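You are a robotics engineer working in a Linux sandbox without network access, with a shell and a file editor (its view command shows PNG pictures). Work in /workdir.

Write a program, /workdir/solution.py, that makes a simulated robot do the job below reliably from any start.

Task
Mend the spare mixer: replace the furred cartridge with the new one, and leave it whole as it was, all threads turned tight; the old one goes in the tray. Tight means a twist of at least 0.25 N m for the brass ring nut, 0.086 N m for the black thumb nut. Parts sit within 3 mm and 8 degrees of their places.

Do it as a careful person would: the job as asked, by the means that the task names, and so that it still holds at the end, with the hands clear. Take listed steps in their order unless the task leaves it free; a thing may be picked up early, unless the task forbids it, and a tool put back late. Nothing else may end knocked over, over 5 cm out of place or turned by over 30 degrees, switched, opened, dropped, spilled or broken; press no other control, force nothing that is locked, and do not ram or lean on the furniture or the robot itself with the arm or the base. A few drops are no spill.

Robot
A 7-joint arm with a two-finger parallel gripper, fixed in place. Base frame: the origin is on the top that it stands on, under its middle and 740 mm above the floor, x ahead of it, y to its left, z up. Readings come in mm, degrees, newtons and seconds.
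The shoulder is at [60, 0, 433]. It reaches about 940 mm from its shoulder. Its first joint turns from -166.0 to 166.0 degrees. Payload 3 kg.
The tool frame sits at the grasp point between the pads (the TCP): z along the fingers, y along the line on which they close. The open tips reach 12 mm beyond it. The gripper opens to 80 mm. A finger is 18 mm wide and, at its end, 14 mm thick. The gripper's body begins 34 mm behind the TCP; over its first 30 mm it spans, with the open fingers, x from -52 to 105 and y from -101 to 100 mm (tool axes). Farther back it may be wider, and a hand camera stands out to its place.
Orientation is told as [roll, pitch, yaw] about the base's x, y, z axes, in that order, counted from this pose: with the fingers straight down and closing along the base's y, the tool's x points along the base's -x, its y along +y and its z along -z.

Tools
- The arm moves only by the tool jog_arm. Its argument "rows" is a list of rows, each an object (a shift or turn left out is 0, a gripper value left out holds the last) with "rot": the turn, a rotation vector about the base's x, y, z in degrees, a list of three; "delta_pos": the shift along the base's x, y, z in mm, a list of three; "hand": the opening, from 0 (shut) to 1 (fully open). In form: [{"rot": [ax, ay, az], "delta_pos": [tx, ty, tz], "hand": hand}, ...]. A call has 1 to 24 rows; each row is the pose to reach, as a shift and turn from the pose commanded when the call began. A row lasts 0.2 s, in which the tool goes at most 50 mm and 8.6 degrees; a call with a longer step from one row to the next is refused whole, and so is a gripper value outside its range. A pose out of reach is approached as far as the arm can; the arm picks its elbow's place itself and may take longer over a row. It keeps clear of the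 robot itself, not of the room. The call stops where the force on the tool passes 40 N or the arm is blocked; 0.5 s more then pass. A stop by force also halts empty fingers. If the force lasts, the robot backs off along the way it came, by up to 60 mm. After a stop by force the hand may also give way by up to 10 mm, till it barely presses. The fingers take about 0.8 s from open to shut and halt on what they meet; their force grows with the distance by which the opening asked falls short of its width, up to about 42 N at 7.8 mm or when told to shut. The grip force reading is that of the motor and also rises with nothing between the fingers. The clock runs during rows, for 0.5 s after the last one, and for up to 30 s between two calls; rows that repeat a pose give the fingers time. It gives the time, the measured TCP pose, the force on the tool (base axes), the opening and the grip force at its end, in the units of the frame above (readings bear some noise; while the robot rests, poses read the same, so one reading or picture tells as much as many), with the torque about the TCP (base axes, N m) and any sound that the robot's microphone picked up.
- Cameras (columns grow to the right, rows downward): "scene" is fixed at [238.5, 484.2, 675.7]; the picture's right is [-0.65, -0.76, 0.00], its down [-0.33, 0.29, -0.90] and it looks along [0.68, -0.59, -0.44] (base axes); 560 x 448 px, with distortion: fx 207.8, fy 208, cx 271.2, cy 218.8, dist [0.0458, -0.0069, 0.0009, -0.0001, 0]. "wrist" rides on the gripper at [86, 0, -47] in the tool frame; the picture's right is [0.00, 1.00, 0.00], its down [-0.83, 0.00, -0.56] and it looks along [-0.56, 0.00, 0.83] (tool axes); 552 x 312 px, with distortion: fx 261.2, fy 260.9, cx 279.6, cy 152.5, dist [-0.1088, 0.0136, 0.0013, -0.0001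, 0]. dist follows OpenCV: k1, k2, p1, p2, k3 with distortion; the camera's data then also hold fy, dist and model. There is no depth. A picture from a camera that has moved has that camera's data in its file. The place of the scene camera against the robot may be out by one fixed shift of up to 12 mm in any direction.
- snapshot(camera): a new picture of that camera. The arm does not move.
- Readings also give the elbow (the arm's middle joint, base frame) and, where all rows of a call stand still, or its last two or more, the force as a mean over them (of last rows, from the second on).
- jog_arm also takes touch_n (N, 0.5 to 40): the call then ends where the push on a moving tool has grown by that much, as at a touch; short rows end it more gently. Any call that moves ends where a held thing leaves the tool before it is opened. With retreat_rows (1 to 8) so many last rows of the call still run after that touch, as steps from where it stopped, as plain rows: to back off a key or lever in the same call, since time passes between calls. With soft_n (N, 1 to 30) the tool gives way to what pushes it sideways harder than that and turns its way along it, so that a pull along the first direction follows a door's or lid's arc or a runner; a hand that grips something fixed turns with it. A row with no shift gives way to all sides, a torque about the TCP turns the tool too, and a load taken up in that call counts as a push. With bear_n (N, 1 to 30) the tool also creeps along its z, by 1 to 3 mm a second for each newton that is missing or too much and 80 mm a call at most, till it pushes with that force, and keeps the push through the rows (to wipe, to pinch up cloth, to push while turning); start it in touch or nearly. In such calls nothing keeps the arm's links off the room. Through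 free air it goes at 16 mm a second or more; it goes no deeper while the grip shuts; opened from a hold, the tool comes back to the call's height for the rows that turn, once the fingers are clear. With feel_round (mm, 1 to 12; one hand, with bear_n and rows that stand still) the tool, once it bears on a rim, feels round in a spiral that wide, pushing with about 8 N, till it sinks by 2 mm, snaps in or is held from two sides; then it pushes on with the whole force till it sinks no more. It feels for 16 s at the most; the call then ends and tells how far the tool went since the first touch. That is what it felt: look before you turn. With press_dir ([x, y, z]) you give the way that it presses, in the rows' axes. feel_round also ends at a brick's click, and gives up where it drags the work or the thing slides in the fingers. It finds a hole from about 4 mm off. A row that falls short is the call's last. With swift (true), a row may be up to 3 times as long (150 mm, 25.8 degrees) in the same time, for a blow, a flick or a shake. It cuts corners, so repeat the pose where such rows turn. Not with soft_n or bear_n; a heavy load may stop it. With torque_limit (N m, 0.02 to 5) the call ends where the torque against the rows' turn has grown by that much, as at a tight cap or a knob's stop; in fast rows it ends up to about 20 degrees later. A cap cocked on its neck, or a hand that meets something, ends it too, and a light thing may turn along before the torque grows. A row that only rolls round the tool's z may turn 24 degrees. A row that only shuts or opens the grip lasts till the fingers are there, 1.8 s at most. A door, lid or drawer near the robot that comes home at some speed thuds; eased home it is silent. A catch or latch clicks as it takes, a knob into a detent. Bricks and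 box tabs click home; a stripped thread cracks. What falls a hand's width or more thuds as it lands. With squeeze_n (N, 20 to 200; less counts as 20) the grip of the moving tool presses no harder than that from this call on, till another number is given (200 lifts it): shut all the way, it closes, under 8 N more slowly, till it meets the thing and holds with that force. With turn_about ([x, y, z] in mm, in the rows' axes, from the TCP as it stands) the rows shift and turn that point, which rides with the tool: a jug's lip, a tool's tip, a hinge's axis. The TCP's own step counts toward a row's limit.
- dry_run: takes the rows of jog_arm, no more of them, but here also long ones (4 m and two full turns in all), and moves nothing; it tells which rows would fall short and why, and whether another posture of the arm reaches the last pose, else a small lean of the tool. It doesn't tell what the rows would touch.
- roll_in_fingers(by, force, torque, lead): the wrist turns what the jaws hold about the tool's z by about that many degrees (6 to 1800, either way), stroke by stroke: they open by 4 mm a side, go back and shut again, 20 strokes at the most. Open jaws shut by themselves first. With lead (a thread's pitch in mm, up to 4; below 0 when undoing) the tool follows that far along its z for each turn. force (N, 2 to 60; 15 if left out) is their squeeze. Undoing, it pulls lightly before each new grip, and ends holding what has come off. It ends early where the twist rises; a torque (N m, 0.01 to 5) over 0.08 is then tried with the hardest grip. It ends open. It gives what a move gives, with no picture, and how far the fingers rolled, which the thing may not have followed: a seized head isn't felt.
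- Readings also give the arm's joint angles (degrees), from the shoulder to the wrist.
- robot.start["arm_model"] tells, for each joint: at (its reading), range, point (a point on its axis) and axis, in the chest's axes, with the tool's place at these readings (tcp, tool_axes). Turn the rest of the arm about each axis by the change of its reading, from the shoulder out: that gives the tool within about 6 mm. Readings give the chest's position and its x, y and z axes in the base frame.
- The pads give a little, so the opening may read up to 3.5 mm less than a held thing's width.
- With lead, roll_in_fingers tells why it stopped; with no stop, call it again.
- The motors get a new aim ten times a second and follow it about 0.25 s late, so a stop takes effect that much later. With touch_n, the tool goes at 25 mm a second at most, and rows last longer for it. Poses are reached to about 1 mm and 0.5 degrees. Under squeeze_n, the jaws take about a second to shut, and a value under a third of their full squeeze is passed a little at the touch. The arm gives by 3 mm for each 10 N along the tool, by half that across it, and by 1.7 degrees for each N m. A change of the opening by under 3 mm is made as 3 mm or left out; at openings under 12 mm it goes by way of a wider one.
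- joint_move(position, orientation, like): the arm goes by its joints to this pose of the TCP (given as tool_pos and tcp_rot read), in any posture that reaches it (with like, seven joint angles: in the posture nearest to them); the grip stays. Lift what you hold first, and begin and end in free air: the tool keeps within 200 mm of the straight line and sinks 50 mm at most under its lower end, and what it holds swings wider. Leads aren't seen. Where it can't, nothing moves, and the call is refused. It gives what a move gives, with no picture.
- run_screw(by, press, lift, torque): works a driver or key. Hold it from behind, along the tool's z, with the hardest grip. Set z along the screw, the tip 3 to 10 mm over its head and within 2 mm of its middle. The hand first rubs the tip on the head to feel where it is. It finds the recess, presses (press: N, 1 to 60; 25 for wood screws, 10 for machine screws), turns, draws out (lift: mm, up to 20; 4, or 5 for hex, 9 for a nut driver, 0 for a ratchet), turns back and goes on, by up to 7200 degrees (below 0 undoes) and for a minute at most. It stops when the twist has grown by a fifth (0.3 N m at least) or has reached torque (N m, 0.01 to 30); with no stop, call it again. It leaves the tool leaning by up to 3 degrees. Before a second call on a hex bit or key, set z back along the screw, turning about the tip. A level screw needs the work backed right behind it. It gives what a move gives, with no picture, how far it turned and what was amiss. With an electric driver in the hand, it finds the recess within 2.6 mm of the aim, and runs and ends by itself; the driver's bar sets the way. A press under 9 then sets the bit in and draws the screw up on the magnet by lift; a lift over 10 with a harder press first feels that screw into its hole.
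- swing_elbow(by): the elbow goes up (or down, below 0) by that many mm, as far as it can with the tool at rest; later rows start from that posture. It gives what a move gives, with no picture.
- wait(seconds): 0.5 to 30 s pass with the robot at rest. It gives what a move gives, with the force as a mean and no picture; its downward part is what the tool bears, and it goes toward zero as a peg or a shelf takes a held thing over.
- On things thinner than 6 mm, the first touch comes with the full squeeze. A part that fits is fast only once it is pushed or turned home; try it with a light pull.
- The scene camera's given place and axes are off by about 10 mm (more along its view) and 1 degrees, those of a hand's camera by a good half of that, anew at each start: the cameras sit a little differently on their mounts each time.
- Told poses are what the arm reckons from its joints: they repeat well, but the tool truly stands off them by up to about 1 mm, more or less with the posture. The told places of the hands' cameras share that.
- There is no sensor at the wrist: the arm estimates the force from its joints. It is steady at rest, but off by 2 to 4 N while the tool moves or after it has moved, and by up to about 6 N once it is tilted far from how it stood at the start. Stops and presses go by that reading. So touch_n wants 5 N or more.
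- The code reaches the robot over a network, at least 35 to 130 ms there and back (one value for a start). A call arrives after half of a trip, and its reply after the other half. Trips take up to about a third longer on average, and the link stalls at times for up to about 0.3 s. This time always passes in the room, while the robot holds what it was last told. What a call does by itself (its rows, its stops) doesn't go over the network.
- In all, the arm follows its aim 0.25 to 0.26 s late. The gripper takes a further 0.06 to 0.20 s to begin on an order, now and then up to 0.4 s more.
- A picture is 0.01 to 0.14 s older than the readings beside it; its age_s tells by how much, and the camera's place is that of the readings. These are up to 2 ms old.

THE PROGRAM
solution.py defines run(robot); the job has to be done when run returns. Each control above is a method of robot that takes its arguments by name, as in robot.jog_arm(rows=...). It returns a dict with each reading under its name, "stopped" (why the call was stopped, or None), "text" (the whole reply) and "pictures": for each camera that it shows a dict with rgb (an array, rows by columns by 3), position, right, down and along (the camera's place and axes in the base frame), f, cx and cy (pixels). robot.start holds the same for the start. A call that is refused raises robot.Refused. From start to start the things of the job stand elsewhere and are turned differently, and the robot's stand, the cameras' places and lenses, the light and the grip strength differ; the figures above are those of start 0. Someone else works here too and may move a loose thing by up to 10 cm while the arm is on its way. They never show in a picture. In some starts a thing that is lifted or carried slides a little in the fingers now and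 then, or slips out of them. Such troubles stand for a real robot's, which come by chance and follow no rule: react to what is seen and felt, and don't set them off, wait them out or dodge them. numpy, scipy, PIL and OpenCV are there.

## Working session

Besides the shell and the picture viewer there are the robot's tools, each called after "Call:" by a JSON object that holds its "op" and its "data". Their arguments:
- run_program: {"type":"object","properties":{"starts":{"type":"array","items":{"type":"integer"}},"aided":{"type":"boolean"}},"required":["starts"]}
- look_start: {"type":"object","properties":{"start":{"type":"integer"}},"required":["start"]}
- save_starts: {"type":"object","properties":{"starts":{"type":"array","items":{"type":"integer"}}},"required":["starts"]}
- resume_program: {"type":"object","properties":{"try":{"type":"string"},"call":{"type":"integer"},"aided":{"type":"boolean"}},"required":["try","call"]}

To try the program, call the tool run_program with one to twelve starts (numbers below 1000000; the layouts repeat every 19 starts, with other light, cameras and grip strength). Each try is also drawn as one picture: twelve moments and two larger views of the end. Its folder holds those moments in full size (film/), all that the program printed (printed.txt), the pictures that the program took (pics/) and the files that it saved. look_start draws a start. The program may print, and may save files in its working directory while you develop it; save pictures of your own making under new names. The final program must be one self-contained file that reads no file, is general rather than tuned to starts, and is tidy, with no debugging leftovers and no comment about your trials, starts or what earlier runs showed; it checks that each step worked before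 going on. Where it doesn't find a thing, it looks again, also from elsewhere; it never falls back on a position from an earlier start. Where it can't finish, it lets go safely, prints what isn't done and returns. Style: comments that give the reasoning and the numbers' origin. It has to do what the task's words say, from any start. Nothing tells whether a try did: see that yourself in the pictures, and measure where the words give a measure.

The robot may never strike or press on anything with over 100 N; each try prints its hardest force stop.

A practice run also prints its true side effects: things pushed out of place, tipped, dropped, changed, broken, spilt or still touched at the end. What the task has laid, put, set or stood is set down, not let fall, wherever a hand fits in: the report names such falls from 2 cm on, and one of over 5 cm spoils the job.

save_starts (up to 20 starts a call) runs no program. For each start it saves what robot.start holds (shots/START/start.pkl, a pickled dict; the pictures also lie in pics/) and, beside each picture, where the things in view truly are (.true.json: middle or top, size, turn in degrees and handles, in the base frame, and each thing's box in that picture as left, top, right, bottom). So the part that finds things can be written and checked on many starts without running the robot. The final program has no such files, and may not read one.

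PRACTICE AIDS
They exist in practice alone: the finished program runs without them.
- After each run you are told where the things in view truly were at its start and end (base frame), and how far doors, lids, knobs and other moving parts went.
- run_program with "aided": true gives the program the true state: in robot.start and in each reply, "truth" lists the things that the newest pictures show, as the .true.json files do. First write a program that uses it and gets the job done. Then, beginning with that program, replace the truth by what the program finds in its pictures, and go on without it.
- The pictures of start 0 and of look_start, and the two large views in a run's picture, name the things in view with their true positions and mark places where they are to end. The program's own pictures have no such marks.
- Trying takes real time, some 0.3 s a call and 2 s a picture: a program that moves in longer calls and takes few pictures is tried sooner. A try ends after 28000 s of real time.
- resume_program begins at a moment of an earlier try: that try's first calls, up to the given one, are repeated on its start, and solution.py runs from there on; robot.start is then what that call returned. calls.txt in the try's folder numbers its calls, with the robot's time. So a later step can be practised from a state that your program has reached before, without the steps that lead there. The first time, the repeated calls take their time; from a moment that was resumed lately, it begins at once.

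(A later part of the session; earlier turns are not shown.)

```bash
cd /workdir && cat src/h_job.py; sed -n 76,183p src/f_bench.py
```

```text
# ------------------------------------------------------------------- the job

STROKE = 240.0          # of the wrist's 328 degrees
THREAD = 1100.0         # both nuts go three turns and a little from catching to tight
PITCH = {THUMB_NUT: 0.7, RING_NUT: 1.5}
TIGHT = {THUMB_NUT: 0.086, RING_NUT: 0.25}
PUSH = 31.0             # push fits take up to 25 N, and the force reading is up to 4 N off


class Fitter(Handler):
    """The work on the mixer."""

    def __init__(self, robot):
        super().__init__(robot)
        self.felt = []

    # ---- the mixer's axis

    def feel_axis(self):
        """A grip on something fast pulls the hand onto its middle, along the line on which the fingers close."""
        tool = self.arm.pose
        self.felt.append((tool.R[:2, 1], tool.R[:2, 1] @ tool.p[:2]))
        trace("felt", self.arm.at[5], tool.R[:2, 1] @ (tool.p - self.bench.mixer.p)[:2], self.on_axis(0) - self.bench.mixer.p, "q3", self.arm.reply["joint angles"][2], self.arm.opening)

    def on_axis(self, z):
        """A point of the mixer's axis: the last grips decide, and the pictures where they leave it open."""
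        lines = self.felt[-10:] + [(0.3 * way, 0.3 * way @ self.bench.mixer.p[:2]) for way in np.eye(2)]
        return at_height(np.linalg.lstsq(*map(np.array, zip(*lines)), rcond=None)[0], z)

    def go_over_mixer(self, aim, opening=None):
        """Travel to an aim over the mixer, and check that the mixer is still there."""
        self.travel(aim, opening)
        pose = self.confirm(MIXER)
        if apart(pose.p, self.on_axis(0)) > 3 or abs(wrap(pose.yaw - self.bench.mixer.yaw)) > 2:
            self.missed = MIXER
            raise Setback("the mixer has shifted")

    def see_on_mixer(self, part, attitudes):
        """The likeness and pose of a part on the mixer, in its seat or caught higher up, from two sides."""
        bench, views = self.bench, []
        for yaw in sorted((easiest(bench.mixer.yaw + angle, bench.mixer.p) for angle in (-45, 60)),
                          key=lambda yaw: abs(yaw - self.arm.aim[5])):
            self.go_over_mixer(aim_at(self.on_axis(CLEAR + 10), yaw), WIDE)
            views.append(self.arm.look())
        others = bench.things(part)
        guesses = [Pose(self.on_axis(z), bench.mixer.R @ attitude)
                   for z in np.arange(part.seat, entry(part) + 3, 6) for attitude in attitudes]
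        pose, score = max((fit_pose(views, part.solids, guess, (12, 8, 5, 3, 2), (3, 3, 3), (3, 3, 5), others)
                           for guess in guesses), key=second)
        if pose.tilt > 6:
            pose, score = best_near(views, part, pose, others)
        trace("seated", part.name, score, [painted(view, part, pose) for view in views], pose.p - bench.seat(part).p, pose.tilt, wrap(pose.yaw - bench.mixer.yaw))
        return score * max(painted(view, part, pose) for view in views), pose

    # ---- taking apart

    def grip_aim(self, part, yaw):
        """The aim for a part on the mixer. For a grip below LOWEST, the hand swings the palm off the stud."""
        z = self.bench.where[part].p[2] + part.grip
        if z < LOWEST and part not in PITCH:
            return aim_at(self.on_axis(z), yaw, 40 * towards(yaw + 90))
        return aim_at(self.on_axis(max(z, LOWEST)), yaw)

    def grip_in_place(self, part, yaw):
        """Shut the fingers on a part that is on the mixer."""
        arm, aim = self.arm, self.grip_aim(part, yaw)
        self.go_over_mixer(raised(aim, max(30, CLEAR - aim[2])), part.width + PLAY)
        arm.go(raised(aim, 25))
        self.close_on(part, aim, part.width)
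        self.feel_axis()
        self.held.p = arm.pose.into(self.on_axis(self.bench.where[part].p[2]))

    def twist(self, part, angle):
        """One stroke with a nut, following its thread. Tells whether it ran to its end."""
        arm = self.arm
        rows = int(abs(angle) / 20) + 1
        way = aim_at(Z * max(PITCH[part] * angle / 360, LOWEST - 0.5 - arm.aim[2]), angle)
        if done := arm.follow([arm.aim + way * row / rows for row in range(1, rows + 1)]):
            self.feel_axis()
        return done

    def regrip(self, part, yaw):
        arm = self.arm
        arm.open(part.width + 12)
        arm.go(self.grip_aim(part, arm.aim[5]))
        arm.go(self.grip_aim(part, yaw))
        arm.shut(part, part.width)
        self.feel_axis()

    def comes_off(self):
        """A light pull: 3 mm are 10 N if the nut is on its thread, and the hand then stays behind."""
        arm = self.arm
        aim, before = arm.aim, arm.at[2]
        arm.go(raised(aim, before + 3 - aim[2]), step=1.6)
        loose = arm.at[2] - before > 1.8
        trace("pull", before - aim[2], arm.at[2] - before, arm.force[2])
        arm.go(aim)
        return loose

    def unscrew(self, part):
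        start = easy_yaw(self.bench.mixer.p) - STROKE / 2
        self.grip_in_place(part, start)
        for stroke in range(1, 11):
            self.twist(part, STROKE)
            if stroke * STROKE > THREAD / 2 and self.comes_off():
                return
            self.regrip(part, start)
            foot = self.on_axis(part.seat + PITCH[part] * min(stroke * STROKE, THREAD) / 360)
            self.held = self.arm.pose.inverse() @ upright(foot, start)
        raise Setback(f"the {part.name} doesn't come off its thread")

    def take_off(self, part):
        """Take a part off the mixer and lift it clear."""
        arm, pose = self.arm, self.bench.where[part]
        if part in PITCH:
            self.unscrew(part)
        else:
            self.grip_in_place(part, easiest(pose.yaw + part.ways[0], pose.p))
        aim = np.r_[self.on_axis(arm.aim[2]), arm.aim[3:]]
        if not (arm.go(raised(aim, 20), step=2.5) and arm.go(raised(aim, entry(part) + 25 - pose.p[2]), step=8)):
            raise Setback(f"the {part.name} is stuck")

    def in_line(self, part):
        """Whether a part sits on the mixer so that it can be drawn off along the axis."""
        pose = self.bench.where[part]
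        return self.bench.on_mixer(part) and pose.tilt < 20 and apart(pose.out(Z * part.grip), self.on_axis(0)) < 6

    def take(self, part):
        """Get a part into the fingers, wherever it is."""
        if self.in_line(part):
            self.take_off(part)
        else:
            self.pick(part)

    def remove(self, part):
        """See to it that a part is off the mixer and out of its way."""
        bench = self.bench
        if BODY[0].distance(bench.mixer.into(bench.where[part].out(part.points) * (1, 1, 0))) < 40:
            self.take(part)
            self.put_down(self.free_spots())
            self.confirm(part)

    def discard(self, part):
        """Stand a part in the tray, from the mixer or from wherever it has got to."""
        if not self.in_line(part):
            self.stand_ready(part)
        tray = self.locate(TRAY)
        spots = [(np.hypot(x, y) / 5, at_height(tray.out([x, y, 0]), tray.p[2] + TRAY_FLOOR))
                 for x in range(-12, 13, 6) for y in range(-36, 37, 12)]
        self.take(part)
        self.put_down(spots, margin=3, tips=(0, 6, 12, 18), into=TRAY)
        self.confirm(part)

    # ---- building up

    def stand_ready(self, part):
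        """Get a part upright in a place where the hand can take it as the mixer needs it."""
        for _ in range(2 * TRIES):      # turning it over takes two grips
            if self.ready(part, self.get_at(part)[0]):
                return
            self.pick(part)
            self.put_down(self.free_spots())
            if self.locate(part).tilt > 160:        # the same grip would only end the same way
                self.arm.barred.append(self.taken_at)
        raise Trouble(f"the {part.name} won't stand upright")

    def lower_on(self, part, yaw, foot):
        """Lower the held part along the mixer's axis till its foot is at this height, or the palm at the stud.

        The fits have about 1 mm of play. Where it lands on a rim instead, it is lifted and
        tried a little turned and aside, first across the fingers, where it is known least.
        """
        arm = self.arm

        def aim(height, x=0, y=0, angle=0):
            aim = aim_at(self.on_axis(height), yaw + angle)
            aim[:3] += pose_of(aim).R @ ([x, y, 0] - self.held.p)
            return raised(aim, max(0, LOWEST - aim[2]))

        self.go_over_mixer(aim(entry(part) + 25))
        straight = self.check_hold()
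        for aside in ((0, 0, 0), (0.7, 0, 0), (-0.7, 0, 0), (0, 0.7, 3), (0, -0.7, -3), (1.4, 0, -2), (-1.4, 0, 2),
                      (0, 0, 6), (0, 0, -6), (2.2, 0, 0), (-2.2, 0, 0)):
            if not straight:
                raise Setback(f"the {part.name} sits askew in the fingers")
            arm.feel(aim(entry(part) + 5, *aside), step=4)
            arm.settle(arm.aim)
            arm.feel(aim(foot - 2, *aside), step=2)
            if arm.at[2] > aim(foot + 2)[2]:
                straight = self.check_hold()
            trace("lower", part.name, aside, (arm.pose @ self.held).p[2], arm.reply["contact_force"], arm.at - aim(foot, *aside))
            if arm.at[2] < aim(foot + 2)[2] + 0.5:
                self.bench.note(part, self.bench.seat(part))
                return
            arm.go(aim(entry(part) + 8, *aside), step=8)
            straight = self.check_hold()
        raise Setback(f"the {part.name} doesn't go on")

    def press(self):
        """Push down, ever harder up to PUSH, till the hand sinks no more; then ease off."""
        arm, zero = self.arm, self.arm.force[2]
        for _ in range(15):
            # The robot stops at 40 N in all, and the arm gives 3 mm for each 10 N.
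            before, lack = arm.at[2], min(PUSH + zero - arm.force[2], 37 - np.linalg.norm(arm.force))
            if not arm.go(raised(arm.aim, -min(7, 0.3 * lack)), step=2) or (lack < 3 and before - arm.at[2] < 0.3):
                break
            trace("press", arm.at[2], arm.aim[2], arm.reply["contact_force"], arm.reply.get("heard"))
        arm.go(raised(arm.aim, arm.at[2] - arm.aim[2]))

    def push_in_cartridge(self, yaw):
        """Its seal bites 14 mm over the seat. Where the lug then stops on the rim, a small turn finds the notch."""
        arm = self.arm
        self.lower_on(NEW, yaw, NEW.seat + 16)
        for angle in (0, 4, -4, 8, -8):
            arm.go(np.r_[arm.aim[:5], yaw + angle])
            self.press()
            self.check_hold()
            if (arm.pose @ self.held).p[2] < NEW.seat + 4:
                break
        arm.go(np.r_[arm.aim[:5], yaw])

    def click_on_collar(self, yaw):
        """The stud keeps a gripping hand from following it down, so the fingertips press on its top."""
        arm = self.arm
        arm.heard = ""
        self.lower_on(COLLAR, yaw, COLLAR.seat)
        self.let_go()
        top = aim_at(self.on_axis(COLLAR.seat + COLLAR.points[:, 2].max() + 12), yaw)
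        arm.go(raised(top, 20), opening=30)
        arm.feel(top, step=2)
        self.press()
        if "snap" not in arm.heard:
            raise Setback("the collar doesn't click on")

    def slip_on_lever(self, yaw):
        """It goes on as the stem's square is turned, and then over the spout within their play."""
        self.lower_on(LEVER, yaw + wrap(self.bench.where[NEW].yaw - self.bench.mixer.yaw) / 2, LEVER.seat)
        self.arm.go(np.r_[self.arm.aim[:5], yaw])

    def screw_on(self, part):
        """Start a nut on its thread, run it down till the fingers slide on it, and try its twist."""
        arm = self.arm
        start = easy_yaw(self.bench.mixer.p) + STROKE / 2
        self.lower_on(part, start, part.seat + PITCH[part] * THREAD / 360)
        for _ in range(3):
            self.twist(part, -STROKE)
            if not self.comes_off():
                break
            self.regrip(part, start)
        else:
            raise Setback(f"the {part.name} doesn't catch its thread")
        for _ in np.arange(0, THREAD, STROKE):      # it may have caught only at the end of that stroke
            self.regrip(part, start)
            if not self.twist(part, -STROKE):
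                break
        self.regrip(part, start - 100)
        arm.holding = None
        for force in (20, 30, 40):
            arm.note(self.robot.roll_in_fingers(by=360, force=force, torque=1.5 * TIGHT[part], lead=PITCH[part]))
            arm.aim = arm.at
            if "rose to the torque" in arm.reply["text"]:
                return
        raise Setback(f"the {part.name} doesn't get tight")

    def refit(self, part):
        """Put a part on the mixer and check that it sits right. One that sits wrong there comes off first."""
        bench = self.bench
        if bench.on_mixer(part):
            self.remove(part)
            self.locate(part)
        self.stand_ready(part)
        self.pick(part)
        if part in PITCH:
            self.screw_on(part)
        else:
            fit = {NEW: self.push_in_cartridge, COLLAR: self.click_on_collar, LEVER: self.slip_on_lever}[part]
            fit(self.yaw_to_fit(self.held))
        self.let_go()
        like, pose = self.see_on_mixer(part, [np.eye(3)])
        # The job allows 3 mm and 8 degrees; the picture tells them to about 1 mm and 1.5 degrees.
        if like < SURE or abs(pose.p[2] - part.seat) > 2 or max(pose.tilt, abs(wrap(pose.yaw - bench.mixer.yaw))) > 6.5:
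            raise Setback(f"the {part.name} doesn't sit right")
        bench.note(part, pose)

    # ---- setbacks

    def free_hand(self, part):
        """Put down a part that is still being carried, let go of any other, and lift the hand clear."""
        arm, bench = self.arm, self.bench
        if self.held:
            bench.note(part, arm.pose @ self.held)
        if arm.holding and not bench.on_mixer(part):
            self.check_hold()
            self.put_down(self.free_spots())
        elif arm.aim[2] < CLEAR or self.held:
            self.let_go()
        arm.go(raised(arm.aim, max(0, CLEAR - arm.aim[2])))

    def recover(self, part):
        """After a setback, see where things have got to."""
        bench = self.bench
        self.free_hand(part)
        if self.missed is MIXER:
            self.felt = []
            self.locate(MIXER)
        self.missed = None
        like, pose = 0, None
        if apart(bench.where[part].p, bench.mixer.p) < 90:
            steepest = 25 if part is THUMB_NUT else 80      # the others can hang on the stud or lie in the neck
            tilts = [tilt * towards(way) for tilt in range(10, steepest, 13) for way in range(0, 360, 20)]
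            like, pose = self.see_on_mixer(part, turn([np.zeros(3), *tilts]))
        # Some fit is always found on the mixer's many edges, so a fair one counts only if the part is nowhere else.
        if like < 0.72:
            try:
                pose = self.locate(part)
            except Trouble:
                if like < SURE:
                    raise
        bench.note(part, pose)

    def persist(self, step, part):
        """Do a step, and begin it anew after each setback."""
        for attempt in range(TRIES):
            try:
                if attempt:
                    self.recover(part)
                return step(part)
            except Setback as setback:
                trace("SETBACK", setback)
                print(f"Setback: {setback}.")
        raise Trouble(f"{TRIES} tries with the {part.name} have failed")


def run(robot):
    fitter = Fitter(robot)
    steps = [(fitter.locate, NEW, "found")]
    steps += [(fitter.remove, part, "taken off") for part in (THUMB_NUT, LEVER, COLLAR, RING_NUT)]
    steps += [(fitter.discard, OLD, "put in the tray")]
    steps += [(fitter.refit, part, "fitted") for part in (NEW, RING_NUT, COLLAR, LEVER, THUMB_NUT)]
    failures = Trouble, Setback, robot.Refused, ValueError      # the last in case a fit has nothing to go on
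    try:
        fitter.survey()
        if fitter.bench.where[NEW].tilt > 45:       # standing it up takes room, so it comes first
            steps.insert(1, (fitter.stand_ready, NEW, "stood up"))
        while steps:
            fitter.persist(*steps[0][:2])
            steps.pop(0)
        fitter.arm.go(raised(fitter.arm.aim, 100))
        print("The mixer is mended.")
    except failures as trouble:
        trace("TROUBLE", trouble)
        print(f"Stopped, since {trouble}. Not done:", ", ".join(f"{part.name} {state}" for _, part, state in steps))
        with contextlib.suppress(*failures):
            fitter.free_hand(steps[0][1])
    def on_mixer(self, part):
        """Whether a part is in its seat or somewhere along the stud above it."""
        pose = self.where[part]
        return apart(pose.p, self.mixer.p) < 15 and OLD.seat - 5 < pose.p[2] < entry(part) + 2

    def cell_of(self, points):
        cells = np.round((np.clip(self.board.into(points), -self.HALF, self.HALF) + self.HALF) / self.CELL).astype(int)
        return cells[..., 1], cells[..., 0]

    def inland(self, points):
        """How far these points are from the edge of the free table top."""
        return self.to_edge[self.cell_of(points)]

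    def levels(self, points, but=None):
        """The height of what lies under these points; nan beyond the table."""
        levels = np.where(self.inland(points) > 0, 0.0, np.nan)
        tops = [(BOARD, self.board, BOARD_TOP)]
        tops += [(part.shape[0], self.where[part], top) for part, top in ((MIXER, BODY[0].high[2]), (TRAY, TRAY_FLOOR))
                 if part in self.where and part is not but]
        for block, pose, top in tops:
            local = pose.into(points)
            levels[np.all(((local > block.low) & (local < block.high))[:, :2], 1)] = pose.p[2] + top
        return levels

    def level(self, point, but=None):
        return self.levels(np.array([point]), but)[0]

    def ground(self, view, but):
        """The height of the bare ground that each pixel should show; -1 on known things and beyond the table."""
        pixels = np.indices(view.size).T.reshape(-1, 2)
        ground = np.full(len(pixels), -1.0)
        things = self.things(but) + [([BOARD], self.board)]
        for level in np.unique(np.nan_to_num(self.levels(self.cells.reshape(-1, 3), but))):
            points = view.on_level(pixels, level)
            there = self.levels(points, but) == level
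            there[there] = view.sees(points[there], things)
            ground[there] = level
        return ground.reshape(view.size[::-1])

    def over_ground(self, points):
        return np.min(points[:, 2] - np.nan_to_num(self.levels(points)))

    def under_hand(self, aim):
        return self.over_ground(pose_of(aim).out(HAND_CORNERS))

    def under_fingers(self, aim, opening):
        tips = [(x, side * (opening / 2 + y), z)
                for x, y, z, side in itertools.product((-9, -3, 3, 9), (0, 9, 18), (4, 12), (-1, 1))]
        return self.over_ground(pose_of(aim).out(tips))

    def things(self, but=None):
        """The (solids, pose) that may hide a part or be taken for it. A coloured part may lie on a small grey one."""
        return self.fixed + [(part.solids, pose) for part, pose in self.where.items() if part is not but
                             and (but in GREY or part not in GREY or self.on_mixer(part))]

    def obstacles(self, but=None):
        return np.vstack([self.fixed_points] + [pose.out(part.points) for part, pose in self.where.items()
                                                if part is not but])

    def hazards(self):
        """The obstacles, and the room over the mixer's neck, where a lost part may have stuck."""
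        return np.vstack([self.obstacles(), *(self.mixer.out(circle(27) + z * Z) for z in range(125, 206, 10))])

    def way_out(self, part):
        """The heading that leads a part straight away from what is nearest to it."""
        rays = self.where[part].out(part.middle) - self.obstacles(part)
        return heading(np.exp(-np.linalg.norm(rays, axis=1) / 10) @ rays)

    def blocks(self, part, shift):
        """Whether a part would run into something as it slides by this shift, deeper than it may seem to be now."""
        points = self.where[part].out(part.middle + 0.85 * (part.points - part.middle))
        points = points + np.linspace(0 * shift, shift, 8)[:, None]
        things = [(other.solids, pose) for other, pose in self.where.items() if other is not part]
        sunk = sum(solid.holds(pose.into(points)).sum(1)
                   for solids, pose in self.fixed + things + [([BOARD], self.board)] for solid in solids)
        return sunk.max() > 1.3 * sunk[0]

    def props_up(self, part, pose):
        """Whether a ledge or another thing is near enough for a part at this pose to lean on it."""
        points = pose.out(part.points)
        return np.ptp(self.levels(points, part)) != 0 or cdist(points, self.obstacles(part)).min() < 10

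    def carrying_way(self, part, start, goal):
        """Corners of the way on which a fall does least harm: over bare table, and far from its edge."""
        tops, obstacles = np.zeros(self.to_edge.shape), self.obstacles(part)
        np.maximum.at(tops, self.cell_of(obstacles), obstacles[:, 2])
        tops = ndimage.gaussian_filter(ndimage.maximum_filter(tops, 2 * round(part.radius / self.CELL) + 3), 1)
        harm = 1 + tops / 6 + np.maximum(0, 180 - self.to_edge) / 25
        # Nearer to the shoulder than this, the arm folds up.
        harm += np.maximum(0, 370 - np.linalg.norm((self.cells - SHOULDER)[..., :2], axis=-1)) / 10
        corners = np.vstack([at_height(start, 0), at_height(goal, 0), self.cells[40:84:4, 32:96:4].reshape(-1, 3)])
        legs = np.linspace(corners[:, None], corners, 40)
        costs = harm[self.cell_of(legs)].mean(0) * np.linalg.norm(legs[-1] - legs[0], axis=-1) + 20
        onward, way = dijkstra(costs, indices=1, return_predecessors=True)[1], [0]
        while way[-1] != 1:
            way.append(onward[way[-1]])
        return corners[way]

    @staticmethod
    def gap(aim, obstacles, opening, load=()):
        """The least gap between the obstacles and the hand with its fingers and the blocks of its load."""
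        tool = pose_of(aim)
        near = tool.into(obstacles[np.sum((obstacles - tool.out(-100 * Z)) ** 2, 1) < 230 ** 2])
        return min(block.distance(near) for block in (*HAND, *finger_solids(opening), *load))

    def room(self, aim, *others):
        """That gap, or the one under the hand's body if it is less."""
        return min(self.under_hand(aim), self.gap(aim, *others))
```

```bash
cd /workdir && cmp solution.py runs/069_start272/solution.py && echo "identical to the file last tried"; python -m py_compile solution.py && echo compiles; grep -n -i -E "trace|truth|pickle|imread|imwrite|np\.load|np\.save|(^|[^.a-z_])open\(|debug|todo|trial|earlier run|start [0-9]" solution.py; sed -n 1,32p solution.py; for s in $(seq 261 272); do echo "$s: $(tr '\n' ' ' < runs/069_start$s/printed.txt | cut -c1-130)"; done
```

```text
identical to the file last tried
compiles
963:    def open(self, opening):
"""Replace the cartridge of a single-lever mixer.

The mixer is taken apart from the top (thumb nut, lever, collar, ring nut), the
furred cartridge goes into the tray, and it is built up again round the new one
as its leaflet says: red lug in notch, collar clicks on, lever over spout.

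Things are found by fitting the edges of simple solid models to the pictures of
the hand camera. Lengths are in mm, angles in degrees, forces in N.
"""
import contextlib
import copy
import itertools
import operator

import cv2
import numpy as np
from scipy import ndimage
from scipy.sparse.csgraph import dijkstra
from scipy.spatial.distance import cdist
from scipy.spatial.transform import Rotation

X, Y, Z = np.eye(3)
SHOULDER = np.array([60.0, 0, 433])
first, second = operator.itemgetter(0), operator.itemgetter(1)


class Trouble(Exception):
    """The job can't be finished."""


class Setback(Exception):
    """A step went wrong, but may be tried again."""
261: The mixer is mended. 
262: The mixer is mended. 
263: The mixer is mended. 
264: The mixer is mended. 
265: The mixer is mended. 
266: The mixer is mended. 
267: Setback: the new cartridge has slipped out of the fingers. Stopped, since the new cartridge is nowhere to be seen. Not done: new c
268: The mixer is mended. 
269: The mixer is mended. 
270: Setback: the collar isn't where it was. The mixer is mended. 
271: The mixer is mended. 
272: The mixer is mended. 
```

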